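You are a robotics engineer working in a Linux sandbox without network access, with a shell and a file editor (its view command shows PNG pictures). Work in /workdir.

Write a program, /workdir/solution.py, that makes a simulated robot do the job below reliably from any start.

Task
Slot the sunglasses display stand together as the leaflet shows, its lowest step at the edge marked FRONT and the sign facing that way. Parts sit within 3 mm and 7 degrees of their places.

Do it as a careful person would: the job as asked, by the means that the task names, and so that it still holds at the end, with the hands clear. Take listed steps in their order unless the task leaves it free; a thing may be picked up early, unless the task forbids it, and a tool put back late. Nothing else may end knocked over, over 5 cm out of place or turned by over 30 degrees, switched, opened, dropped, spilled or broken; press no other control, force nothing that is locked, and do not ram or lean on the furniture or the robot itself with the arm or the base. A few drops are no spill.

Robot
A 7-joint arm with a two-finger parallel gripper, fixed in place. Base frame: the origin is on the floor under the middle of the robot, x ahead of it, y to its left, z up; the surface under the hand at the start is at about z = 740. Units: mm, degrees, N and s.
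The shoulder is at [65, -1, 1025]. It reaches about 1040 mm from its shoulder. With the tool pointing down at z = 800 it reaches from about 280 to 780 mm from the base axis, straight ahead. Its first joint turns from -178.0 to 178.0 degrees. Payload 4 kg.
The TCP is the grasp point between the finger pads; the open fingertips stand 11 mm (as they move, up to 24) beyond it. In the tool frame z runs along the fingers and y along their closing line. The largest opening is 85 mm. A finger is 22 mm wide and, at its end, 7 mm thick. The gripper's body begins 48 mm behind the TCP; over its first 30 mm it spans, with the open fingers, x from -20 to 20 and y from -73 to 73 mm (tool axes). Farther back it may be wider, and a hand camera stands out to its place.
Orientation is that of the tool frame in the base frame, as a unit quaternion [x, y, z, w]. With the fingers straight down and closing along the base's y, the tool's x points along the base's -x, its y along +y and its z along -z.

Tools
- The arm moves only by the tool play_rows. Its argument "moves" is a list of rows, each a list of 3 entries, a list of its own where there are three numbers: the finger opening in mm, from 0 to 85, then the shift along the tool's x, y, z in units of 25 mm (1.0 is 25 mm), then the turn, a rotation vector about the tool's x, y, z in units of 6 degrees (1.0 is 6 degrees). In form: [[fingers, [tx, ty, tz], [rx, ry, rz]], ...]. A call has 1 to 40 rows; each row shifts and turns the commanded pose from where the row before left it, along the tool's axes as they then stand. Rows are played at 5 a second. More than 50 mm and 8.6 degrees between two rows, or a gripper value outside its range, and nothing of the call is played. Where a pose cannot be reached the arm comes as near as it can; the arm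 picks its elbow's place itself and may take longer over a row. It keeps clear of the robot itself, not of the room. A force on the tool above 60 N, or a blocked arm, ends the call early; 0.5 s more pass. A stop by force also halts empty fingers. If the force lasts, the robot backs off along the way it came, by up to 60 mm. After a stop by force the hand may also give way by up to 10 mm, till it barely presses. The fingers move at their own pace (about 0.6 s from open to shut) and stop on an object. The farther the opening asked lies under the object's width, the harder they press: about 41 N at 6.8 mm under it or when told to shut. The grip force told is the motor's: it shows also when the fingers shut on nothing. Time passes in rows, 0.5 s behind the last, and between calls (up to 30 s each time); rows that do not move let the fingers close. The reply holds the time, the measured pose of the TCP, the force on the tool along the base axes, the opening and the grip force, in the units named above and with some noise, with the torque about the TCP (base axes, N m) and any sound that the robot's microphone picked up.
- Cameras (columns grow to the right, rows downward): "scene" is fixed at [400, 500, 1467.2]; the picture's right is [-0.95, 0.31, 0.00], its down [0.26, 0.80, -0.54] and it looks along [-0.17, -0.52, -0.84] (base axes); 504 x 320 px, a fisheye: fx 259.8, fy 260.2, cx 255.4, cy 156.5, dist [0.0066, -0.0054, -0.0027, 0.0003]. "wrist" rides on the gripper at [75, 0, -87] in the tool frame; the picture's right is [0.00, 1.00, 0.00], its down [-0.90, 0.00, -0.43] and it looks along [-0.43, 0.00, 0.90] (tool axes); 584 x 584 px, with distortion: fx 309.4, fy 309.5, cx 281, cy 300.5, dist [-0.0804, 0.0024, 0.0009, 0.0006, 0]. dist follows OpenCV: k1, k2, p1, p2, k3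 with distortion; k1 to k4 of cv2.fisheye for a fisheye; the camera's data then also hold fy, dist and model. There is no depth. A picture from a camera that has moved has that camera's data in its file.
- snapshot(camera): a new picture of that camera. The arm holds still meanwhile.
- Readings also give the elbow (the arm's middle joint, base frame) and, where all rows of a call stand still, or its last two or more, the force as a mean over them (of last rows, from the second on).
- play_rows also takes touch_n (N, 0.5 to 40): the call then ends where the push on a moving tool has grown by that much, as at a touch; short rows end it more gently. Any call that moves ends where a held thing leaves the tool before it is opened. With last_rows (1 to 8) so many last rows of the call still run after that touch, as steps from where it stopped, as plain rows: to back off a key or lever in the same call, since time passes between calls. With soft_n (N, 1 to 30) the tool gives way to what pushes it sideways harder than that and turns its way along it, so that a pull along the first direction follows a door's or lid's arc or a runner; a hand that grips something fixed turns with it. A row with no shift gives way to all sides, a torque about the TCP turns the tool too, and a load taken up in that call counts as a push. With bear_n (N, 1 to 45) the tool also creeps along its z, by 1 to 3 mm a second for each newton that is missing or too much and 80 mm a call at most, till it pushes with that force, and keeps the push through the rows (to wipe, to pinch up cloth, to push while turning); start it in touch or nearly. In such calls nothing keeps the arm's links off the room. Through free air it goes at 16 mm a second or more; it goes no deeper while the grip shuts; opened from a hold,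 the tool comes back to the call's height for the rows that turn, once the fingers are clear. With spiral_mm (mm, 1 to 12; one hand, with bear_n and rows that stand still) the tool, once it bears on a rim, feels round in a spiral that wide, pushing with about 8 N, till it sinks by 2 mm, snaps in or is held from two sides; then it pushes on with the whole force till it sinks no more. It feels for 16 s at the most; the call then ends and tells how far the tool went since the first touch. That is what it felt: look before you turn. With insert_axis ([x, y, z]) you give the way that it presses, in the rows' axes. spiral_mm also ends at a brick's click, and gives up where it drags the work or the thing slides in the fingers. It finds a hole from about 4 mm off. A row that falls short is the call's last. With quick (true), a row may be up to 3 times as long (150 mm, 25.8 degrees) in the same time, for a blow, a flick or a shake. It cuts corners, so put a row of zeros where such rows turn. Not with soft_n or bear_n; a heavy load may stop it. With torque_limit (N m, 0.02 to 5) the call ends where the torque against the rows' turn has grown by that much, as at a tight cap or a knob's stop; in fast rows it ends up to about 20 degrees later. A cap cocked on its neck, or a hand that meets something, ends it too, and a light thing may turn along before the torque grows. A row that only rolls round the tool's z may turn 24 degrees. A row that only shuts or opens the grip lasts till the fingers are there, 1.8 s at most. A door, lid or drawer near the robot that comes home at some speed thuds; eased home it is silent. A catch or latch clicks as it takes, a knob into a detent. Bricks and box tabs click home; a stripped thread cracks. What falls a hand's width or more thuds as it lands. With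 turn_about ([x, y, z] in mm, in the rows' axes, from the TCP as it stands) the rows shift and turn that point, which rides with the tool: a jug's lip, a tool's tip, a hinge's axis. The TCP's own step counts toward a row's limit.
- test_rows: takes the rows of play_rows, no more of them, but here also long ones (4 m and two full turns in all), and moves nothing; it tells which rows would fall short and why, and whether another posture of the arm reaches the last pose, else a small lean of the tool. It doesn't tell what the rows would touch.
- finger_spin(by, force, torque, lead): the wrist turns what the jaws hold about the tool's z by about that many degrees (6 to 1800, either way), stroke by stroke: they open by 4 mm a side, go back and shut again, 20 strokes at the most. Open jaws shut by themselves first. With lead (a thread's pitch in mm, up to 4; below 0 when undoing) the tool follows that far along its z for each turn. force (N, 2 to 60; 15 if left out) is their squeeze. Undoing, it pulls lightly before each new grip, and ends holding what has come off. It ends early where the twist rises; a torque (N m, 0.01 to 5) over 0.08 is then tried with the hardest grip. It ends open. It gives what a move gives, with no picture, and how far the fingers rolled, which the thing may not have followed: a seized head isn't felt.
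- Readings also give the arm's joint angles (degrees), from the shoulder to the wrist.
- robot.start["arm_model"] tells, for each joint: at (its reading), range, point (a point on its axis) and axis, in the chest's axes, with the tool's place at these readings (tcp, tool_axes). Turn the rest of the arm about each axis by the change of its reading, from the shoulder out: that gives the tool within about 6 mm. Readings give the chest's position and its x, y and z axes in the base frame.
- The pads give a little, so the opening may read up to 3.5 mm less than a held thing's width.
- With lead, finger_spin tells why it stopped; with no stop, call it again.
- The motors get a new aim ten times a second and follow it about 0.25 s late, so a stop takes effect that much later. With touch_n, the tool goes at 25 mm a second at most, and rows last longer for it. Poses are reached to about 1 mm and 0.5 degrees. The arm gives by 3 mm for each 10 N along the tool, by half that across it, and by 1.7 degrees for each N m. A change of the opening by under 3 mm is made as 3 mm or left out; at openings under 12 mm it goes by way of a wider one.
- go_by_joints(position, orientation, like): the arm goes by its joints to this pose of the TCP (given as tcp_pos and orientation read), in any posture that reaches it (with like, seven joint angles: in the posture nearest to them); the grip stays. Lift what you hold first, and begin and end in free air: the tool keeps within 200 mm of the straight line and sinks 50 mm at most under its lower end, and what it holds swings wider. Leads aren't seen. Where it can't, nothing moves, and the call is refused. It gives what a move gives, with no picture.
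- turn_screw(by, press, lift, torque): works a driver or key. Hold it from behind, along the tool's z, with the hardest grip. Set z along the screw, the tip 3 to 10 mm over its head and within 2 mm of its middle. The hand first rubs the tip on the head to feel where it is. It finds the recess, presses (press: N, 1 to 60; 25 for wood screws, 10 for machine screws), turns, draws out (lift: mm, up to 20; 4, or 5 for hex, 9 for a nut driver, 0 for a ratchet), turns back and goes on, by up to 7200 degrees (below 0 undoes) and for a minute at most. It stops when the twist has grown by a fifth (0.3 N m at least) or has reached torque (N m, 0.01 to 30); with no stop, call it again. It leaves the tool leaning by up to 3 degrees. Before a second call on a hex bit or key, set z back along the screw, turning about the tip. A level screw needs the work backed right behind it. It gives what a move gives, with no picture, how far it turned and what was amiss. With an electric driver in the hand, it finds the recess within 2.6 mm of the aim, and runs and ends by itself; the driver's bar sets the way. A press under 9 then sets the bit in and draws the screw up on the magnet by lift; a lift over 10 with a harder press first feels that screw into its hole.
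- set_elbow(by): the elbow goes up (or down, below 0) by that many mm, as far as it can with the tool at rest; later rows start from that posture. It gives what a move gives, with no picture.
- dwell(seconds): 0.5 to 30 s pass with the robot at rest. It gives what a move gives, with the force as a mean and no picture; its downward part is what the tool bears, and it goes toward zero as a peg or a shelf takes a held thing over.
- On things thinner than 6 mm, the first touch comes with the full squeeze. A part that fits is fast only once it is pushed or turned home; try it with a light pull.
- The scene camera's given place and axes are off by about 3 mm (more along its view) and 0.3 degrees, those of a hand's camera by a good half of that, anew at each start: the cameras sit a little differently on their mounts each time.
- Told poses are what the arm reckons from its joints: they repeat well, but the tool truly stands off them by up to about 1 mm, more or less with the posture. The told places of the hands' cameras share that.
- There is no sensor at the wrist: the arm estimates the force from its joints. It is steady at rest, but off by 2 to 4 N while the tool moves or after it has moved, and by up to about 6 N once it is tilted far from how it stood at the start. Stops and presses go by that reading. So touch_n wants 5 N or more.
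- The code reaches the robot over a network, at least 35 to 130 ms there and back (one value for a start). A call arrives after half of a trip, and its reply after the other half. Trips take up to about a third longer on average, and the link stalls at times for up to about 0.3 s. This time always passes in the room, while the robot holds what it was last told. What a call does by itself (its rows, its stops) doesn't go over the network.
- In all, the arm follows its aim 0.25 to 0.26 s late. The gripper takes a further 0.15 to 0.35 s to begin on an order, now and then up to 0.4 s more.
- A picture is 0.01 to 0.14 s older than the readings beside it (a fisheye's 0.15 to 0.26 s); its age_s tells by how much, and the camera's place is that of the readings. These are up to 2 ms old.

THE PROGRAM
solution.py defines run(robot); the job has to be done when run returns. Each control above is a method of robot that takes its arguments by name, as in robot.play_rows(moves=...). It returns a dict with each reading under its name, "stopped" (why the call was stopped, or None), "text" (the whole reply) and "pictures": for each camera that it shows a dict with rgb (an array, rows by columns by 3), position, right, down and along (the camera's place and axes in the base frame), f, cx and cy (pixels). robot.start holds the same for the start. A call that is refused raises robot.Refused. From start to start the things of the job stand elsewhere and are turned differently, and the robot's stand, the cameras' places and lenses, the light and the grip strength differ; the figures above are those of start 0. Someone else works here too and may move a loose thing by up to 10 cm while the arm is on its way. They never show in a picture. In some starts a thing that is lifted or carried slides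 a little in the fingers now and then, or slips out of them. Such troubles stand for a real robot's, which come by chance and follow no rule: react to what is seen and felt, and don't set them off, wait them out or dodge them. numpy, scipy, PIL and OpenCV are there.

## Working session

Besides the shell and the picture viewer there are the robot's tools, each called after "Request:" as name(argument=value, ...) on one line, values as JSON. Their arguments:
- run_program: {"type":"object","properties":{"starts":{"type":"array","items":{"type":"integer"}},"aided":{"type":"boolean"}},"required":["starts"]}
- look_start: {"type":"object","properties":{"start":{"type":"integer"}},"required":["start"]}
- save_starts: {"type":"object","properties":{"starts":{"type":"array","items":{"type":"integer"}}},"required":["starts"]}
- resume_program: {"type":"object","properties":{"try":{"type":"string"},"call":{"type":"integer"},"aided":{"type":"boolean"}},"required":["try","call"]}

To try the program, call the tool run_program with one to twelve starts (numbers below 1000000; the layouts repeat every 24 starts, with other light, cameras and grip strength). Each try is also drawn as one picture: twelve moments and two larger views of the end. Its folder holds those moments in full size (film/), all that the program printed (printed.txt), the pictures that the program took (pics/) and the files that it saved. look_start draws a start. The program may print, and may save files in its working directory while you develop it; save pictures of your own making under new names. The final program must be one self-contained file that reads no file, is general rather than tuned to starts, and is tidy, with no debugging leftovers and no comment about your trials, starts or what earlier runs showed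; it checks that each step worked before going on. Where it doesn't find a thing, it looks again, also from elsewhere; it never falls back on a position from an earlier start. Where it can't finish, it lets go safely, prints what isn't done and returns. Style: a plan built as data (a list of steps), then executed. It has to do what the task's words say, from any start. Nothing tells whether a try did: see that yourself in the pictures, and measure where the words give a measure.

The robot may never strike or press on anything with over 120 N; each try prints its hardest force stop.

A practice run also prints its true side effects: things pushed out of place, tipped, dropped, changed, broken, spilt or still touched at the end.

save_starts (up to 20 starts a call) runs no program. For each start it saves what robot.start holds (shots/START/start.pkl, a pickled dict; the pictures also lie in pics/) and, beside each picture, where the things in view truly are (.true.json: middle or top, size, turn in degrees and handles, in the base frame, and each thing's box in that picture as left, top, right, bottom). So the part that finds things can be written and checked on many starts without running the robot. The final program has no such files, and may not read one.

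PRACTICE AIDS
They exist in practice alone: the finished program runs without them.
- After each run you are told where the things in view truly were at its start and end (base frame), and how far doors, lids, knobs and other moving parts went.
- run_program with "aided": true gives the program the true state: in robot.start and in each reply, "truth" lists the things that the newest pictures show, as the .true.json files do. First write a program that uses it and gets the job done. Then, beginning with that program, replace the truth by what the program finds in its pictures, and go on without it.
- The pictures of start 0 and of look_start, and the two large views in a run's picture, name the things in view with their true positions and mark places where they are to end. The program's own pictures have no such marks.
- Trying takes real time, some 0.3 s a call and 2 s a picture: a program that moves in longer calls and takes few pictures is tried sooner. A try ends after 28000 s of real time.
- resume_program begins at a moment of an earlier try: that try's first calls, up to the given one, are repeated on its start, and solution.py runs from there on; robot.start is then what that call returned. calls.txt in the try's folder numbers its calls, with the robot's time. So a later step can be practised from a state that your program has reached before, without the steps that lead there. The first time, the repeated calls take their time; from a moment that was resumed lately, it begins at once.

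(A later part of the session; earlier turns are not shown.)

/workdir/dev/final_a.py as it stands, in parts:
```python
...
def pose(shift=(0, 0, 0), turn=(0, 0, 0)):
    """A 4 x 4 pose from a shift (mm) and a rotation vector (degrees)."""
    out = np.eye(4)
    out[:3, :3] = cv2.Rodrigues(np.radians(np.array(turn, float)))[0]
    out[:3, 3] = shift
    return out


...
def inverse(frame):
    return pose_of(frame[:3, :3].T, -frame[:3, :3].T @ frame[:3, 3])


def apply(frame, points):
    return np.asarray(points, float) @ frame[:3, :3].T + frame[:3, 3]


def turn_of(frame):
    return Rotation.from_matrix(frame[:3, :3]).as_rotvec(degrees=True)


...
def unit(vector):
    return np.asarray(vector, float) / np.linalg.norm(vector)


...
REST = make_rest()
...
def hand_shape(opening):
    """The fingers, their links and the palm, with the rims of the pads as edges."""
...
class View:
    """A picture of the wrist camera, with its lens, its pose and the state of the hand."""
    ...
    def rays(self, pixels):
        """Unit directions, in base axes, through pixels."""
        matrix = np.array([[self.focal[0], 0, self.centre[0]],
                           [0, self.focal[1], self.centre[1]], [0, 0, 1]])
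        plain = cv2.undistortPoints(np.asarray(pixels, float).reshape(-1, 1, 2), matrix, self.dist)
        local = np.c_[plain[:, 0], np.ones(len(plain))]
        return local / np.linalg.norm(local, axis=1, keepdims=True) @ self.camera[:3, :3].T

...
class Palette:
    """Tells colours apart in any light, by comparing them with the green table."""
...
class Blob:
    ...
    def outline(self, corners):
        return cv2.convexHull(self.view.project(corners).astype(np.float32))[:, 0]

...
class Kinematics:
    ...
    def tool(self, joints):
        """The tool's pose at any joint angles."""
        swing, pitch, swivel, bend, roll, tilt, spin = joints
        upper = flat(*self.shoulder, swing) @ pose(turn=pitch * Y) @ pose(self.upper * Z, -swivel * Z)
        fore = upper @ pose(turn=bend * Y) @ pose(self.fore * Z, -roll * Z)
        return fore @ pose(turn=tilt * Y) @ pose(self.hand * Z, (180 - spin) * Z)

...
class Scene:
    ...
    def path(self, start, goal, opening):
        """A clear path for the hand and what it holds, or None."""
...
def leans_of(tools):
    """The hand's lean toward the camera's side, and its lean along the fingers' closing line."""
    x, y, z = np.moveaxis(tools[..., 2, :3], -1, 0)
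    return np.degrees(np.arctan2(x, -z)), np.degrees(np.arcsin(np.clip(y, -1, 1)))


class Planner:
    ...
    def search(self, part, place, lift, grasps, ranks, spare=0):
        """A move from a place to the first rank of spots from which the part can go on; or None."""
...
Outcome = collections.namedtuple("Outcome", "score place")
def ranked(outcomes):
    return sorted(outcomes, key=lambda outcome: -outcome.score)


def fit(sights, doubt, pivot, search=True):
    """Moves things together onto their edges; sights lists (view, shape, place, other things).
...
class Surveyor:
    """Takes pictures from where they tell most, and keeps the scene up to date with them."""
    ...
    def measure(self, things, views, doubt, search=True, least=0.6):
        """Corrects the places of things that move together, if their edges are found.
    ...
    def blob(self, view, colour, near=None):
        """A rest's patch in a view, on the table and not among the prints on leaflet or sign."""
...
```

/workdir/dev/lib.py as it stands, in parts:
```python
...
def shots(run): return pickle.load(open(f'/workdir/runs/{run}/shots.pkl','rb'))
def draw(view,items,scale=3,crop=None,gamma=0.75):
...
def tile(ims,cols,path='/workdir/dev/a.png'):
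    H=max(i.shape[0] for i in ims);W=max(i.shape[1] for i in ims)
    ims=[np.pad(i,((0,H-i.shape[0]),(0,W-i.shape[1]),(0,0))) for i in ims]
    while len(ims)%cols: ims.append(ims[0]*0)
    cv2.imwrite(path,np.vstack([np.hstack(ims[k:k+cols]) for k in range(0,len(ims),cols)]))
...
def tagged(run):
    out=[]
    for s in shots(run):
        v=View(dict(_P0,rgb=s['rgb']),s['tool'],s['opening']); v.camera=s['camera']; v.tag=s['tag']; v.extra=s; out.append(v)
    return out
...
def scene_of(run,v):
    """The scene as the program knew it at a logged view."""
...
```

```bash
cd /workdir; python3 - <<'E'
import glob,re,collections
st=collections.defaultdict(list)
for f in sorted(glob.glob('runs/0[23]*/log.txt')):
    if int(f[5:8])<28: continue
    cur=None
    for l in open(f):
        if ' transfer ' in l and 'lean' in l:
            name=l.split('transfer')[1].split('lean')[0].split()[-1]; to=l.split(' to ')[1].split()[0]; cur=(name,to)
        if 'TROUBLE' in l: cur=('?','?')
        m=re.search(r'lower (True|False) above home (\S+)',l.replace('np.',''))
        if m and cur: st[cur].append(float(m[2]))
for k,v in sorted(st.items()):
    v=sorted(v); print(k,len(v),v[:4],'...',v[-22:])
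E
```

```text
('?', '?') 5 [-0.3, -0.3, 1.3, 1.6] ... [-0.3, -0.3, 1.3, 1.6, 10.2]
('rail', 'holder') 3 [-0.8, -0.8, -0.1] ... [-0.8, -0.8, -0.1]
('rail', 'stand') 112 [-2.1, -1.9, -1.2, -0.9] ... [0.6, 0.7, 0.7, 0.7, 0.8, 0.8, 0.8, 0.8, 0.8, 0.9, 0.9, 1.1, 1.2, 1.2, 1.3, 1.5, 2.4, 2.9, 6.4, 10.7, 11.2, 13.8]
('rest', 'stand') 106 [-3.0, -1.6, -0.5, -0.5] ... [1.6, 1.6, 1.6, 1.6, 1.6, 1.7, 1.7, 1.7, 1.8, 1.9, 2.0, 2.1, 2.2, 2.2, 2.5, 2.5, 2.7, 2.7, 2.7, 2.8, 2.8, 2.8]
('rest', 'table') 97 [-1.9, -1.3, -1.2, -1.2] ... [3.4, 3.6, 3.6, 3.7, 3.9, 4.1, 4.5, 5.3, 8.1, 9.1, 9.3, 9.4, 9.9, 10.5, 10.7, 11.1, 11.5, 12.2, 12.5, 12.5, 13.8, 14.7]
('side', 'holder') 3 [1.7, 23.7, 23.9] ... [1.7, 23.7, 23.9]
('side', 'stand') 95 [-1.5, -0.3, -0.2, -0.2] ... [2.2, 2.4, 2.4, 2.4, 2.4, 2.5, 2.5, 2.7, 3.0, 3.2, 4.3, 5.8, 10.9, 11.0, 11.4, 11.5, 11.8, 12.0, 12.5, 12.6, 12.7, 13.4]
('side', 'table') 3 [0.3, 3.5, 7.4] ... [0.3, 3.5, 7.4]
('sign', 'holder') 4 [-0.4, -0.2, 0.2, 1.2] ... [-0.4, -0.2, 0.2, 1.2]
('sign', 'stand') 49 [-2.6, -1.8, -1.7, -1.7] ... [0.6, 0.8, 0.8, 0.9, 1.1, 2.2, 3.3, 13.9, 14.2, 14.4, 14.5, 14.5, 14.6, 14.6, 14.7, 16.4, 16.4, 16.4, 16.5, 16.5, 16.5, 28.4]
```

```bash
cd /workdir/dev; sed -n 80,140p lib.py; cat > t.py <<'E'
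from lib import *
from PIL import Image
V=tagged('039_start231'); v35=V[35]
mount=inverse(v35.tool)@v35.camera
corr=pose((-1.38,1.87,0.54),(-0.07,0,0.01))
def load(k):
    j=json.load(open(f'/workdir/runs/036_start231/pics/{k:03d}_wrist.json')); j['rgb']=np.array(Image.open(f'/workdir/runs/036_start231/pics/{k:03d}_wrist.png'))[...,:3]
    v=View(j,None,19.7); v.camera=v.told@corr; v.tool=v.camera@inverse(mount); return v
hold0=v35.extra['load'][1]
ims=[]
for v in (V[35],V[36],load(309),load(311)):
    print('tool',v.tool[:3,3])
    hiders=[(hand_shape(20),v.tool,2.0)]; pivot=v.tool@pose(10*Z)
    for slide,turn,start in ((0.15, 0.6, 0), (1.2, 2, 0), (5, 6, 0), (5, 6, 15), (5, 6, -15),(2,3,7),(2,3,-7)):
        place=pivot@pose(turn=start*Y)@inverse(pivot)@v.tool@hold0
        move,m=fit([(v,REST,place,hiders)],(slide,.25,slide,.5,turn,.4),pivot)
        print('  ',start,m.values,round(m.points),round(m.share,2),round(m.worst,2))
    ims.append(draw(v,[(REST,v.tool@hold0,hiders)],6,(235,290,325,395),0.6))
tile(ims,4)
E
python3 t.py
```

```text
    b=[t for t in T if t['name']=='display base']
    if not b: return None
    B=flat(*b[0]['centre'][:2],740,b[0]['yaw']); sc.fixtures['base']=Thing(BASE,B)
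    sc.table_frame=B; sc.table_extent=np.array([[-590,-226],[595,500]]); sc.fixtures['wall']=Thing(WALL,B@pose((595,0,0)))
    P=B@flat(290,-20,0); Q=B@flat(-350,-20,0); L=B@flat(0,205,0)
    for t in T:
        F=flat(*t['centre'][:2],740,t['yaw'])
        if t['name'].startswith('right'): P=F
        if t['name'].startswith('left'): Q=F
        if 'leaflet' in t['name']: L=F@pose((0,-96,0))
    sc.fixtures.update({'rail board':Thing(RAIL_BOARD,P),'side board':Thing(SIDE_BOARD,Q),'leaflet':Thing(LEAFLET,L)})
    sc.loose=[Thing(SIDE,Q@flat(0,h.y,12),SIDE_KIND) for h in SIDE_HOLDERS]+[Thing(RAIL,P@flat(0,h.y,12),RAIL_KIND) for h in RAIL_HOLDERS]+[Thing(SIGN,Q@flat(0,-80,12),SIGN_KIND)]
    for k in REST_KINDS:
        t=[t for t in T if t['name']==k.name][0]; z=t['centre'][2]
        i=0 if t['tilt']<20 else 3 if t['tilt']>100 else 2 if z==751 else 1
        sc.loose.append(Thing(REST,flat(*t['centre'][:2],752 if z>765 else 740,t['yaw']+(90 if i==1 else 0))@REST_STANCES[i],k))
    return sc
def show(run,idx,cols=3,size=500,overlay=True,crop=None):
    vs=tagged(run); ims=[]
    for i in idx:
        v=vs[i]; e=v.extra; items=[(globals()[n],p) for n,p,k,l in e['things'] if len(globals()[n].points)]
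        if e['load']: items.append((globals()[e['load'][0]],v.tool@e['load'][1]))
        im=draw(v,items if overlay else [],2,crop); im=cv2.resize(im,(size,size*im.shape[0]//im.shape[1]),interpolation=cv2.INTER_AREA)
        cv2.putText(im,f'{i} {v.tag[:28]}',(5,15),0,.5,(0,0,255)); ims.append(im)
    tile(ims,cols)
def scene_of(run,v):
    """The scene as the program knew it at a logged view."""
    s=int(run.split('start')[-1]); sc=Scene(Kinematics(startof(s%24))); K={k.name:k for k in PLATE_KINDS+REST_KINDS}
    N={'BASE':'base','RAIL_BOARD':'rail board','SIDE_BOARD':'side board','LEAFLET':'leaflet','WALL':'wall','TABLE':'table','COLUMN':'column'}
    for n,p,k,l in v.extra['things']:
        t=Thing(globals()[n],p,K.get(k))
        if not k: sc.fixtures[N[n]]=t
        elif l: sc.loose.append(t)
        else: t.step=PLAN[len(sc.built)]; sc.built[t.step.name]=t
    sc.table_frame=sc.base.place; sc.table_extent=v.extra.get('extent',np.array([[-590,-226],[595,500]]))
    return sc
def eyes_of(run,v):
    e=Surveyor(None,scene_of(run,v)); e.palette=Palette(tagged(run)[0]); return e
def simulate(sc,step,part,tool):
    pl=Planner(sc); line=''; t0=time.time(); ok=False
    for k in range(5):
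        f=pl.transfer(part,step)
        if not f: line+=' FAIL'; break
        g,lift,spot,tip=f; target=spot.place; part.place=part.place@tip; line+=' T%.0f'%turn_of(tip)[0] if gap(tip,pose())[1]>1 else ''
        try:
            p1=sc.path(tool,part.place@g.hand@pose(-APPROACH*Z),g.opening)
            sc.loose.remove(part); sc.load=part; part.hold=inverse(g.hand)
            p2=sc.path(shifted(part.place@g.hand,lift),shifted(target@g.hand,spot.rise),g.width)
        except Trouble: pass
        if not(p1 and p2): line+=' NOPATH'; p1=p2=[]
        a,b=leans_of(part.place@g.hand)[0],leans_of(target@g.hand)[0]
        line+=' '+('' if spot.step else 'R' if spot.rough else 'H' if spot.entry else 'U' if target[2,2]>.9 else 'L')+f'{a:.0f}'+(f'>{b:.0f}' if abs(a-b)>3 else '')+(f'w{g.width}' if g.width not in (6,20,24) else '')+('~' if np.linalg.norm(lift)>33 else '')+(f'({len(p1)}{len(p2)})' if max(len(p1),len(p2))>3 else '')
        sc.load=None; tool=target@g.hand@pose(-APPROACH*Z); part.place=target
        if part not in sc.loose: sc.loose.append(part)
        if spot.step: ok=True; break
        if spot.rough: part.place=flat(*part.middle[:2],740,yaw_of(target[:,0]))@stance(part.shape,90*X)
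        elif target[2,2]>.9 and part.shape is REST: part.place=flat(*target[:2,3],740,yaw_of(target[:,0]))
    sc.loose.remove(part); part.place=pl.stand_spots(step)[0].place; part.step=step; sc.built[step.name]=part
    return line+(f'[{time.time()-t0:.0f}s]' if time.time()-t0>6 else ''),tool
tool [293.1 445.3 865.7]
   0 [ 0.17  0.13  0.1  -0.22  0.79  0.  ] 56 0.62 0.52
   0 [-0.44  0.13 -0.27 -0.28  2.4   0.06] 58 0.85 0.79
   0 [-0.94  0.12  0.4  -0.27  2.77  0.07] 58 0.86 0.84
   15 [ -1.14   0.14   0.69  -0.27 -12.02   0.09] 58 0.88 0.87
   -15 [-0.35  0.13 -0.4  -0.28 17.39  0.03] 58 0.85 0.8
   7 [-0.85  0.13  0.28 -0.28 -4.17  0.08] 58 0.88 0.85
   -7 [-0.24  0.12 -0.54 -0.27  9.23  0.05] 58 0.85 0.79
tool [293.6 445.5 866.4]
   0 [0.08 0.   0.03 0.01 0.86 0.01] 56 0.59 0.51
   0 [-0.55  0.01 -0.44 -0.04  2.62  0.04] 58 0.76 0.6
   0 [-1.05  0.01  0.24 -0.06  2.99  0.04] 58 0.76 0.6
   15 [ -1.53  -0.01   0.89  -0.03 -11.69   0.05] 58 0.75 0.6
   -15 [-0.58  0.01 -0.41 -0.04 17.67  0.03] 58 0.76 0.64
   7 [-1.04  0.02  0.22 -0.06 -3.94  0.05] 58 0.8 0.7
   -7 [-0.29  0.01 -0.79 -0.04  9.42  0.03] 58 0.74 0.64
tool [293.64 445.66 865.99]
   0 [-0.07  0.02 -0.03 -0.11 -0.45  0.07] 52 0.59 0.52
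   0 [-1.05  0.02  0.28 -0.02  0.59 -0.01] 52 0.59 0.56
   0 [-4.69  0.    5.59 -0.11  2.17  0.09] 53 0.86 0.76
   15 [ -5.31   0.01   6.47  -0.11 -12.46   0.11] 54 0.84 0.69
   -15 [-4.17  0.01  4.86 -0.13 16.86  0.08] 53 0.82 0.69
   7 [-2.    0.03  1.55 -0.03 -5.8  -0.01] 53 0.63 0.63
   -7 [ 0.71  0.02  0.61 -0.04  4.4   0.01] 51 0.6 0.52
tool [295.99 443.16 873.14]
   0 [-0.09  0.12 -0.06 -0.37 -0.3   0.08] 52 0.59 0.54
   0 [-0.92  0.12  0.02 -0.23  0.73 -0.01] 53 0.61 0.6
   0 [-4.52  0.04  5.09 -0.1   2.33  0.04] 53 0.79 0.58
   15 [ -4.91   0.03   5.59  -0.08 -12.38   0.04] 53 0.75 0.58
   -15 [-3.35  0.06  3.37 -0.12 16.78 -0.01] 53 0.77 0.58
   7 [-1.84  0.11  1.28 -0.2  -5.69 -0.01] 53 0.58 0.59
   -7 [ 1.25  0.12 -0.19 -0.27  4.29 -0.01] 51 0.6 0.52
```

View /workdir/dev/a.png

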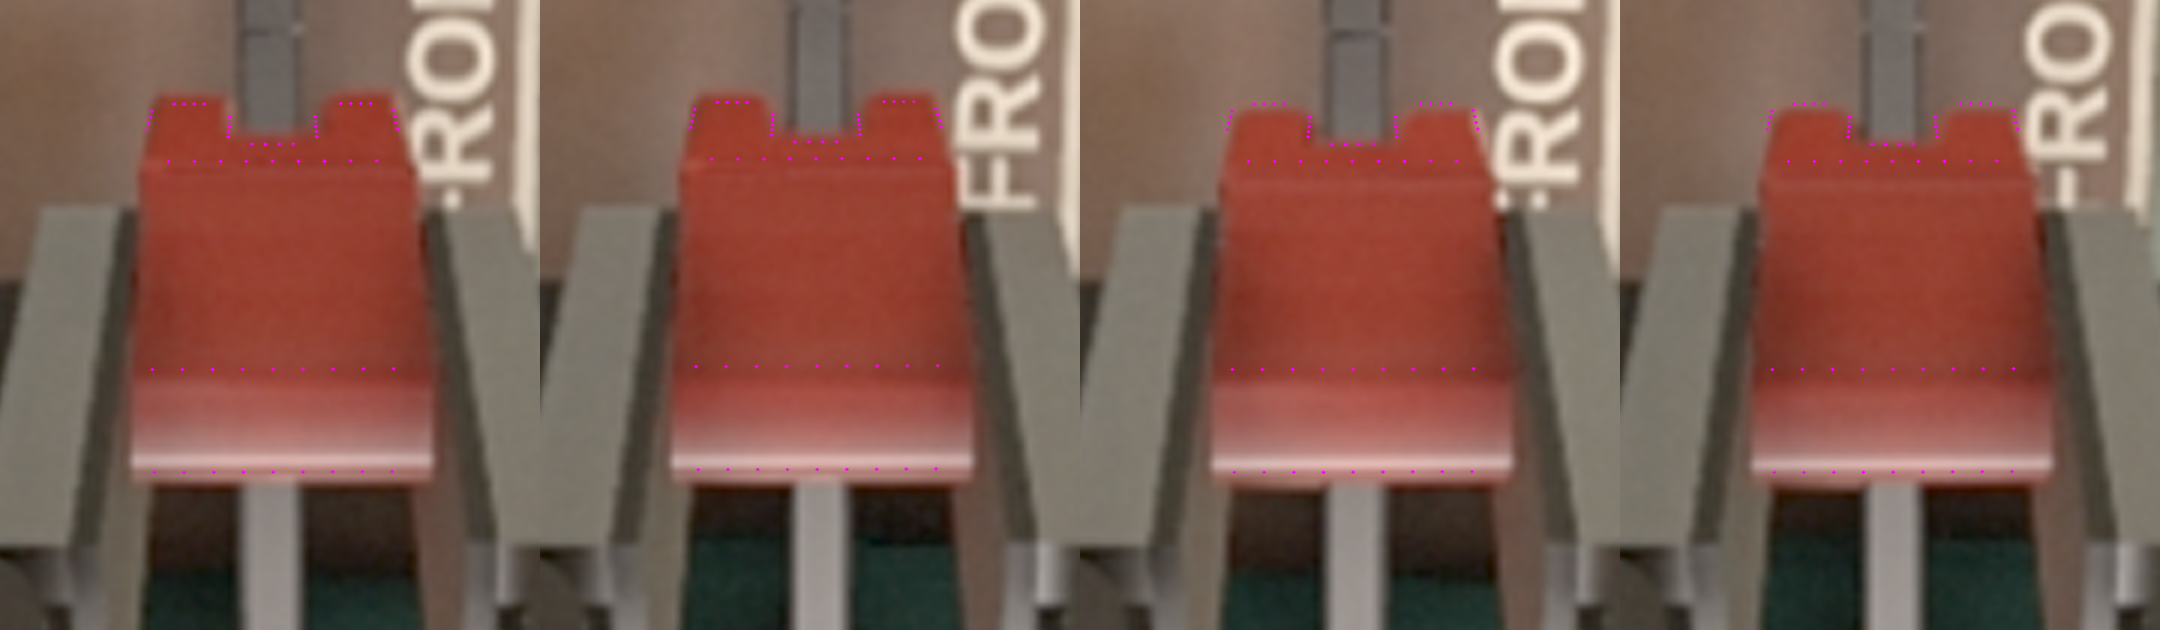

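```bash
cd /workdir; python3 - <<'E'
import glob,re,collections,numpy as np
for f in sorted(glob.glob('runs/0[23]*/log.txt')):
    if int(f[5:8])<28: continue
    cur=None; L=open(f).read().split('\n')
    for i,l in enumerate(L):
        if ' transfer ' in l and 'lean' in l:
            name=l.split('transfer')[1].split('lean')[0].split()[-1]; to=l.split(' to ')[1].split()[0]
            lean=re.findall(r'\[([^\]]*)\]',l)[:2]; cur=(name,to,[round(float(x.split()[0])) for x in lean],l.split(' w ')[1].split()[0])
        if 'look#' in l: look=l.split()[1]
        m=re.match(r'\s*\S+\s+hold \[([^\]]*)\] \[([^\]]*)\]',l)
        if m and cur:
            a,b=np.array(m[1].split(),float),np.array(m[2].split(),float)
            if np.linalg.norm(a)>2.2 or abs(b[1])>5:
                nxt=[x.split()[-1] for x in L[i:i+25] if 'above home' in x][:1]
                print(f[5:-8],look,*cur,a[[0,2]].round(1),b[1].round(1),nxt)
E
```

```text
032_start109 look#43 rest table [-11, -11] 20 [ 1.6 -2. ] -0.5 ['2.4']
032_start109 look#62 sign stand [1, 0] 6 [-1.8  2.3] -5.6 ['10.2']
032_start125 look#8 side stand [15, 15] 24 [ 1.1 -2. ] -0.4 ['2.1']
032_start125 look#11 side stand [15, 15] 24 [-3.   9.9] -0.1 ['2.5']
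032_start125 look#262 rest table [10, 10] 22 [ 3.2 -3.4] -7.1 ['12.5']
032_start128 look#11 side stand [15, 15] 24 [-0.3  4.5] -0.9 ['11.0']
032_start128 look#22 rail stand [0, 0] 6 [2.6 9.5] -3.7 ['6.4']
032_start128 look#65 sign stand [54, -36] 6 [0.7 4.1] -1.2 ['-0.4']
032_start16 look#42 rest table [5, 5] 22 [ 4.3 -2.9] -10.9 []
032_start17 look#11 side stand [24, 25] 24 [-0.9 -2.2] 0.0 ['12.0']
032_start17 look#36 rest table [-21, -21] 20 [ 1.  -2.2] -0.9 ['2.2']
032_start23 look#12 side stand [25, 25] 24 [ 0.3 -2.3] 0.2 ['1.7']
033_start113 look#55 rest stand [12, 12] 20 [-2.   1.6] 2.7 ['-1.6']
033_start113 look#77 rest stand [-10, -12] 20 [0.8 2.9] -1.5 ['-0.3']
033_start113 look#80 sign stand [0, 0] 6 [0.4 2. ] 27.4 []
033_start113 look#81 sign stand [0, 0] 6 [ 1.2 10.5] 12.5 []
033_start113 look#97 sign stand [12, 12] 6 [2.7 5.9] -9.3 ['1.3']
033_start113 look#540 side table [-18, -15] 54 [-0.2  2.2] 4.4 []
033_start113 look#541 side table [-18, -15] 54 [-1.1  2.4] 3.3 []
033_start121 look#8 side stand [25, 25] 24 [-1.   2.8] -0.1 ['3.0']
033_start125 look#8 side stand [15, 15] 24 [-0.6  4.6] -0.2 ['1.4']
033_start125 look#22 rail stand [6, 6] 6 [2.6 2.5] -14.3 []
033_start125 look#23 rail stand [6, 6] 6 [5.3 8.7] -4.7 ['10.7']
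033_start125 look#44 rest table [5, 5] 22 [ 7.4 -5.4] -17.0 ['11.1']
033_start125 look#49 rest table [5, 5] 22 [-2.   2.8] 5.6 ['9.1']
033_start125 look#63 rest table [-10, -10] 22 [-0.1 -0. ] 5.2 ['1.4']
033_start125 look#82 rest table [0, 19] 20 [ 0.2 -3.1] 2.4 ['4.1']
033_start125 look#87 rest table [-29, 66] 20 [-3.  -1.6] 4.1 ['0.3']
033_start126 look#123 sign stand [6, 6] 6 [ 3.6 -4.5] -2.2 ['3.3']
033_start132 look#8 side stand [20, 20] 24 [-0.8  3.8] -0.1 ['2.5']
033_start132 look#35 side stand [30, 30] 24 [-1.3  2.9] -0.1 ['4.3']
033_start132 look#76 rest table [-6, -6] 20 [ 1.2 -2.5] -0.6 ['3.6']
033_start132 look#80 rest table [-44, 51] 20 [ 0.7 -2.7] -0.3 ['1.2']
033_start136 look#23 side stand [22, 25] 24 [-0.1 -2.6] 0.4 ['0.4']
033_start136 look#72 rest table [0, 0] 22 [ 6.6 -5.3] -21.5 ['11.5']
033_start18 look#11 side stand [25, 25] 24 [ 1.3 -2.4] 0.6 ['1.7']
033_start18 look#43 rest table [-35, 48] 22 [-2.2  3.8] 0.7 ['0.3']
033_start18 look#54 rest table [9, 9] 20 [ 1.4 -2.5] -0.2 ['2.0']
034_start113 look#13 side stand [25, 25] 24 [-0.5  2.6] -0.2 ['2.7']
034_start113 look#22 rail stand [12, 12] 6 [-0.8  3.6] 0.1 ['-0.1']
034_start113 look#45 rest table [34, -41] 22 [0.1 2.2] 5.3 ['-0.5']
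034_start113 look#69 rest table [-6, -6] 20 [ 1.  -3.4] 1.7 ['3.4']
034_start204 look#17 rail stand [12, 12] 6 [-0.8  3.8] 0.2 ['0.4']
034_start204 look#31 rail stand [6, 6] 6 [0.3 2.6] -0.4 ['1.3']
034_start204 look#59 rest stand [0, 0] 20 [1.5 2.6] 0.6 ['2.8']
034_start204 look#85 rest table [-15, -15] 20 [ 2.6 -4.8] 2.4 ['5.3']
034_start205 look#45 rest table [-11, -11] 20 [ 2.  -2.2] -0.3 ['2.1']
034_start206 look#37 rail stand [6, 6] 6 [ 2.6 -0.1] 1.0 ['-0.9']
034_start206 look#59 rest table [-6, -6] 20 [ 3.  -4.4] 1.9 ['3.7']
034_start206 look#81 sign stand [6, 6] 6 [ 2.3 -1.5] 0.9 ['0.6']
034_start207 look#13 side stand [25, 25] 24 [-1.   3.1] -0.5 ['2.2']
034_start207 look#18 rail stand [6, 6] 6 [-0.8  7.7] -2.9 ['0.2']
035_start208 look#27 rail stand [0, 0] 6 [-0.1  2.3] -0.7 ['0.9']
035_start208 look#103 sign holder [-44, 50] 66 [-4.7  3.1] 0.7 ['-0.4']
035_start208 look#109 sign stand [48, -42] 6 [ 2.5 -0.6] -0.1 ['-0.6']
035_start209 look#33 rest table [-26, -26] 20 [ 1.6 -3.8] -0.4 ['3.2']
035_start213 look#42 rest table [49, -46] 20 [ 3.8 -2.2] 5.7 ['-0.2']
035_start213 look#47 rest stand [12, 12] 20 [-2.2  5.4] 2.5 ['-3.0']
035_start213 look#53 rest table [-11, -11] 20 [ 0.7 -2.5] 2.3 ['2.6']
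035_start214 look#30 rail stand [6, 6] 6 [0.  3.1] -0.4 ['0.7']
035_start214 look#35 rest stand [-12, -12] 20 [-1.5  2.2] 0.4 ['0.5']
035_start216 look#85 sign stand [6, 6] 6 [ 2.9 -2.4] -1.0 ['2.2']
035_start217 look#13 side stand [25, 25] 24 [ 0.9 -2.2] -0.2 ['13.4']
035_start217 look#20 rail stand [6, 6] 6 [1.1 2.1] -5.4 ['2.9']
035_start219 look#49 rest table [-1, -1] 20 [ 2.3 -4.5] 1.4 ['4.5']
```

```bash
cd /workdir/dev; cat > t.py <<'E'
from lib import *
import re,os
out=[]; seat=[]
for d in sorted(glob.glob('/workdir/runs/03[2-59]*')):
    run=d.split('/')[-1]
    if not os.path.exists(d+'/shots.pkl') or os.path.getsize(d+'/shots.pkl')>260e6: continue
    Sh=shots(run); L=open(d+'/log.txt').read().split('\n')
    cur=None; seq=[]
    for l in L:
        if ' transfer ' in l and 'lean' in l:
            name=l.split('transfer')[1].split('lean')[0].split()[-1]; to=l.split(' to ')[1].split()[0]; cur=(name,to); seq=[]
        if 'TROUBLE' in l: cur=None
        if 'look#' in l and 'aim_at<put' in l: seq.append(int(l.split()[1][5:]))
        m=re.search(r'above home (\S+)',l)
        if m and cur and cur[0]=='rest':
            out.append(dict(run=run,to=cur[1],idx=seq,shots=[Sh[i] for i in seq],above=float(m[1]))); cur=None
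    keep=[(i,s) for i,s in enumerate(Sh) if any(n=='REST' and not l for n,p,k,l in s['things']) and (s['tag'].startswith('accept') or 'survey' in s['tag'] or 'confirm' in s['tag'] or 'looks<confirm' in s['tag'] or 'look_at<looks' in s['tag'])]
    keep=[k for k in keep if k[1]['tag'].startswith('accept')][:3]+keep[-3:]
    seat.append(dict(run=run,first=Sh[0],shots=keep)); del Sh
pickle.dump([o for o in out if o['to']=='stand'],open('holds_stand.pkl','wb')); pickle.dump([o for o in out if o['to']!='stand'],open('holds_table.pkl','wb')); pickle.dump(seat,open('seats.pkl','wb'))
print(len(out),len(seat))
E
python3 t.py; ls -la *.pkl; df -h . | tail -1
cat > h.py <<'E'
from lib import *
from PIL import Image
def mk(s):
    v=View(dict(_P0,rgb=s['rgb']),s['tool'],s['opening']); v.camera=s['camera']; v.tag=s['tag']; v.extra=s; return v
_P0=pickle.load(open('/workdir/shots/0/start.pkl','rb'))['pictures']['wrist']
_H=pickle.load(open('/workdir/dev/holds_stand.pkl','rb'))
_g=[o for o in _H if o['run']=='039_start231'][0]['shots'][0]
mount=inverse(_g['tool'])@_g['camera']; corr=pose((-1.38,1.87,0.54),(-0.07,0,0.01))
def load(k,opening=19.7):
    j=json.load(open(f'/workdir/runs/036_start231/pics/{k:03d}_wrist.json')); j['rgb']=np.array(Image.open(f'/workdir/runs/036_start231/pics/{k:03d}_wrist.png'))[...,:3]
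    v=View(j,None,opening); v.camera=v.told@corr; v.tool=v.camera@inverse(mount); return v
hold231=_g['load'][1]
E
cat > t.py <<'E'
from h import *
import h
def meas(hold,view,side,level,piv=10,shape=REST):
    hiders=[(hand_shape(round(view.opening)),view.tool,2.0)]; outcomes=[]; points=0
    pivot=view.tool@pose(piv*Z,-leans_of(view.tool)[0]*Y*level)
    for slide, turn, start in ((0.15, 0.6, 0), (1.2, 2, 0), (5, 6, 0), (5, 6, 15), (5, 6, -15)):
        place = pivot @ pose(turn=start * Y) @ inverse(pivot) @ view.tool @ hold
        move, match = fit([(view, shape, place, hiders)], (min(slide,side), 0.25, slide, 0.5, turn, 0.4), pivot)
        points = points or match.points or 1
        score = ((match.share + 0.3 * match.worst) * min(match.points / points, 1) ** 0.4 - 0.04 * min(len(outcomes), 3))
        outcomes.append(Outcome(score, inverse(view.tool) @ move @ place))
        if score > 1.12 or len(outcomes) == 3 and ranked(outcomes)[0].score > 0.9: break
    return ranked(outcomes)[0]
def variant(drop):
    import copy
    s=copy.copy(REST); p,t=REST.points,REST.tangents
    keep=~((np.abs(t[:,1])>.99)&(np.abs(p[:,2]-18.6)<.1)) if drop else np.ones(len(p),bool)
    s.points,s.tangents=p[keep],t[keep]; return s
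VAR={'old':(9,0,10,REST),'lev.8':(.8,1,14,REST),'lev.5':(.5,1,14,REST),'noshoulder':(9,0,10,variant(1)),'both':(.8,1,14,variant(1))}
def job(o):
    vs=[mk(s) for s in o['shots']] if o else [load(309),load(311)]; h0=o['shots'][0]['load'][1] if o else hold231
    res=[]
    for a in VAR.values():
        hold=h0; sc=[]
        for v in vs: s,hold=meas(hold,v,*a); sc.append(s)
        P,P0=vs[-1].tool@hold,vs[-1].tool@h0
        res.append([(apply(P,6*Z)-apply(P0,6*Z))@unit(vs[-1].tool[:3,0]*(1,1,0)),P[2,3]-P0[2,3],turn_of(inverse(h0)@hold)[1],min(sc)])
    return np.array(res)
if __name__=='__main__':
    from multiprocessing import Pool
    v=mk(h._g); print((v.tool@pose(turn=-leans_of(v.tool)[0]*Y))[:3,2])
    print(job(None))
    with Pool(2) as p: R=np.array(p.map(job,h._H))
    ab=np.array([o['above'] for o in h._H])
    for k,n in enumerate(VAR):
        a=ab+R[:,k,1]-R[:,0,1]
        print(n,'above mean %.2f sd %.2f'%(a.mean(),a.std()),np.sort(a)[[0,1,2,-3,-2,-1]],'dx sd %.2f'%R[:,k,0].std(),np.sort(R[:,k,0])[[0,1,-2,-1]],'tilt',R[:,k,2].std().round(2),'score',np.sort(R[:,k,3])[:5])
    print('raw',(ab-R[:,0,1]).mean(),np.sort(ab-R[:,0,1]))
E
time python3 t.py
```

```text
181 35
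-rw-r--r-- 1 agent agent 112842544 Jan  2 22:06 holds_stand.pkl
-rw-r--r-- 1 agent agent 102522526 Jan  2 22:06 holds_table.pkl
-rw-r--r-- 1 agent agent 245046903 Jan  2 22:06 seats.pkl
-rw-r--r-- 1 agent agent  13692949 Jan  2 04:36 tones.pkl
/dev/vda        252G   12G   70G  15% /
[ 0.  0. -1.]
[[-2.57 -6.23 -2.25  0.95]
 [-0.54 -0.14 -0.68  0.75]
 [-0.31  0.06  0.38  0.75]
 [-2.12 -5.19 -1.98  0.88]
 [-0.59 -0.57 -0.87  0.88]]
old above mean 0.87 sd 0.89 [-3.  -0.5 -0.5  2.8  2.8  2.8] dx sd 0.62 [-1.76 -0.8   2.3   2.34] tilt 1.35 score [0.82 0.93 0.96 0.97 0.97]
lev.8 above mean 0.88 sd 0.83 [-1.87 -0.33 -0.31  2.67  2.69  2.98] dx sd 0.56 [-0.78 -0.53  2.06  2.19] tilt 1.37 score [0.76 0.92 0.95 0.97 0.98]
lev.5 above mean 0.89 sd 0.77 [-0.53 -0.41 -0.13  2.69  2.96  3.37] dx sd 0.51 [-0.65 -0.44  1.98  2.03] tilt 1.43 score [0.79 0.89 0.95 0.95 0.97]
noshoulder above mean 1.00 sd 0.99 [-2.63 -1.57 -0.88  2.82  4.09  4.16] dx sd 0.59 [-1.34 -0.53  2.36  2.39] tilt 1.4 score [0.96 0.98 1.07 1.07 1.08]
both above mean 0.90 sd 0.82 [-1.73 -0.31 -0.17  2.68  2.7   3.02] dx sd 0.50 [-0.41 -0.4   1.96  2.23] tilt 1.37 score [0.89 0.98 1.01 1.02 1.06]
raw 0.6730996634958178 [-0.17 -0.16 -0.15 -0.14 -0.08 -0.08 -0.04  0.03  0.03  0.03  0.03  0.03  0.04  0.05  0.07  0.07  0.09  0.1   0.11  0.12  0.12  0.12  0.15  0.15  0.17  0.17  0.17  0.18
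  0.18  0.19  0.21  0.23  0.23  0.24  0.26  0.26  0.27  0.27  0.28  0.32  0.34  0.35  0.36  0.37  0.37  0.37  0.38  0.39  0.4   0.4   0.41  0.41  0.42  0.42  0.44  0.44
  0.45  0.46  0.47  0.48  0.51  0.51  0.52  0.52  0.53  0.53  0.53  0.53  0.54  0.54  0.55  0.55  0.56  0.58  0.59  0.59  0.59  0.62  0.62  0.64  0.7   0.77  0.92  0.94
  0.97  1.4   1.52  1.56  1.62  1.62  2.06  2.07  2.28  2.32  2.33  2.51  2.64  2.69  2.76  3.09  3.11  5.34]
real	0m10.373s
user	0m18.009s
sys	0m0.224s
```

```bash
cd /workdir/dev; cat > e.py <<'E'
exec(open('t.py').read().split("if __name__")[0])
VAR={'old':(9,0,10,REST),'lev.7':(.7,1,14,REST),'lev1.2':(1.2,1,14,REST)}
T=pickle.load(open('holds_table.pkl','rb'))
R=np.array([job(o) for o in T]); ab=np.array([o['above'] for o in T])
for k,n in enumerate(VAR):
    a=ab+R[:,k,1]-R[:,0,1]
    print(n,'above mean %.2f sd %.2f'%(a.mean(),a.std()),np.sort(a)[[0,1,2,-12,-8,-5,-3,-2,-1]],'score',np.sort(R[:,k,3])[:8])
print(job(None))
E
python3 e.py
cat > t2.py <<'E'
from h import *
D=pickle.load(open('seats.pkl','rb'))
def metrics(e,v,part):
    b=e.blob(v,part.kind.colours[0])
    if not b or np.linalg.norm(np.cross(part.middle-v.eye,v.rays(b.centre)[0]))>25: return None
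    c=apply(part.place,REST.corners); ol=b.outline(c)
    px=np.argwhere(b.worth>0.5)[:,::-1]+b.corner
    d=np.array([cv2.pointPolygonTest(ol,tuple(map(float,p)),True) for p in px])*np.linalg.norm(part.middle-v.eye)/309
    return round(np.linalg.norm(part.middle-v.eye)),b.area,round(float(b.score(c)),2),round(float((d<-2).mean()),3),round(float(-np.percentile(d,1)),1)
if __name__=='__main__':
  rows=[]
  for o in D:
    pal=Palette(mk(o['first']))
    for i,s in o['shots']:
        v=mk(s); e=Surveyor(None,scene_of(o['run'],v)); e.palette=pal
        e.measure(e.scene.stand,[v],(1,1,0,0,0,.4))
        for part in e.scene.built.values():
            if part.shape is REST and (m:=metrics(e,v,part)): rows.append((o['run'],i,v.tag[:6],part.kind.colours[0],*m))
    if o['run']=='039_start231':
        for k in (325,539,545,549,562,570,575,577,581):
            v=load(k,30); e=Surveyor(None,scene_of(o['run'],mk(o['shots'][-1][1]))); e.palette=pal
            e.measure(e.scene.stand,[v],(1,1,0,0,0,.4))
            print('BAD',k,[metrics(e,v,p) for p in e.scene.built.values() if p.shape is REST])
  print(len(rows))
  for tag in ('accept','look_a'):
    r=[x for x in rows if x[2]==tag]; print(tag,len(r),'score pct',np.percentile([x[6] for x in r],(0,2,10,50)),'out pct',np.percentile([x[7] for x in r],(50,90,98,100)))
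    for x in sorted(r,key=lambda x:-x[7])[:8]: print('  ',x)
E
python3 t2.py
```

```text
old above mean 1.11 sd 2.19 [-1.9 -1.3 -1.2  2.4  3.6  4.1  5.3 11.1 11.5] score [0.74 0.89 0.89 0.9  0.91 0.92 0.96 0.97]
lev.7 above mean 0.90 sd 2.08 [-1.84 -1.27 -1.23  2.06  2.38  3.86  4.15 10.7  11.57] score [0.76 0.87 0.89 0.91 0.91 0.92 0.93 0.94]
lev1.2 above mean 0.92 sd 1.92 [-1.84 -1.27 -1.23  2.3   3.01  3.6   4.07  7.46 11.5 ] score [0.72 0.89 0.89 0.91 0.94 0.96 0.96 0.97]
[[-2.57 -6.23 -2.25  0.95]
 [-0.31  0.06  0.38  0.75]
 [-1.75 -3.81 -1.85  0.76]]
BAD 325 [(200, 1201, 0.93, 0.016, 3.4), None, None]
BAD 539 [None, None, None]
BAD 545 [None, None, None]
BAD 549 [(321, 676, 0.68, 0.163, 6.1), (272, 918, 0.94, 0.003, 1.1), (226, 1132, 0.95, 0.0, 1.0)]
BAD 562 [(327, 651, 0.68, 0.169, 6.2), (277, 904, 0.94, 0.003, 1.1), (232, 987, 0.92, 0.0, 1.1)]
BAD 570 [None, (315, 538, 0.92, 0.0, 1.3), (288, 779, 0.94, 0.004, 1.5)]
BAD 575 [None, None, None]
BAD 577 [(372, 345, 0.76, 0.145, 6.7), (337, 482, 0.93, 0.004, 1.5), (309, 742, 0.94, 0.0, 1.2)]
BAD 581 [(498, 659, 0.78, 0.14, 9.2), (476, 622, 0.89, 0.008, 1.9), (460, 438, 0.9, 0.0, 0.4)]
485
accept 195 score pct [0.38 0.71 0.85 0.92] out pct [0.   0.   0.01 0.02]
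   ('034_start205', 54, 'accept', 'red', 276, 715, 0.82, 0.022, 2.3)
   ('035_start213', 78, 'accept', 'blue', 189, 1629, 0.9, 0.009, 1.4)
   ('035_start211', 54, 'accept', 'red', 227, 1259, 0.91, 0.006, 1.6)
   ('032_start17', 66, 'accept', 'red', 276, 623, 0.89, 0.005, 0.3)
   ('035_start216', 74, 'accept', 'red', 231, 1258, 0.92, 0.005, 1.4)
   ('032_start19', 47, 'accept', 'red', 273, 1025, 0.92, 0.004, 1.3)
   ('033_start126', 118, 'accept', 'red', 274, 761, 0.86, 0.004, 1.9)
   ('034_start201', 38, 'accept', 'red', 228, 1245, 0.9, 0.004, 1.3)
look_a 290 score pct [0.15 0.74 0.85 0.92] out pct [0.   0.01 0.01 0.03]
   ('035_start213', 88, 'look_a', 'red', 484, 344, 0.8, 0.032, 2.9)
   ('033_start125', 111, 'look_a', 'red', 384, 338, 0.91, 0.024, 2.5)
   ('035_start212', 49, 'look_a', 'red', 471, 468, 0.89, 0.024, 2.6)
   ('032_start109', 88, 'look_a', 'red', 476, 335, 0.84, 0.021, 2.4)
   ('032_start23', 80, 'look_a', 'red', 381, 341, 0.92, 0.015, 2.2)
   ('034_start202', 73, 'look_a', 'red', 469, 389, 0.85, 0.015, 2.4)
   ('032_start19', 55, 'look_a', 'red', 381, 345, 0.92, 0.014, 2.2)
   ('033_start126', 128, 'look_a', 'red', 382, 347, 0.89, 0.014, 2.4)
```

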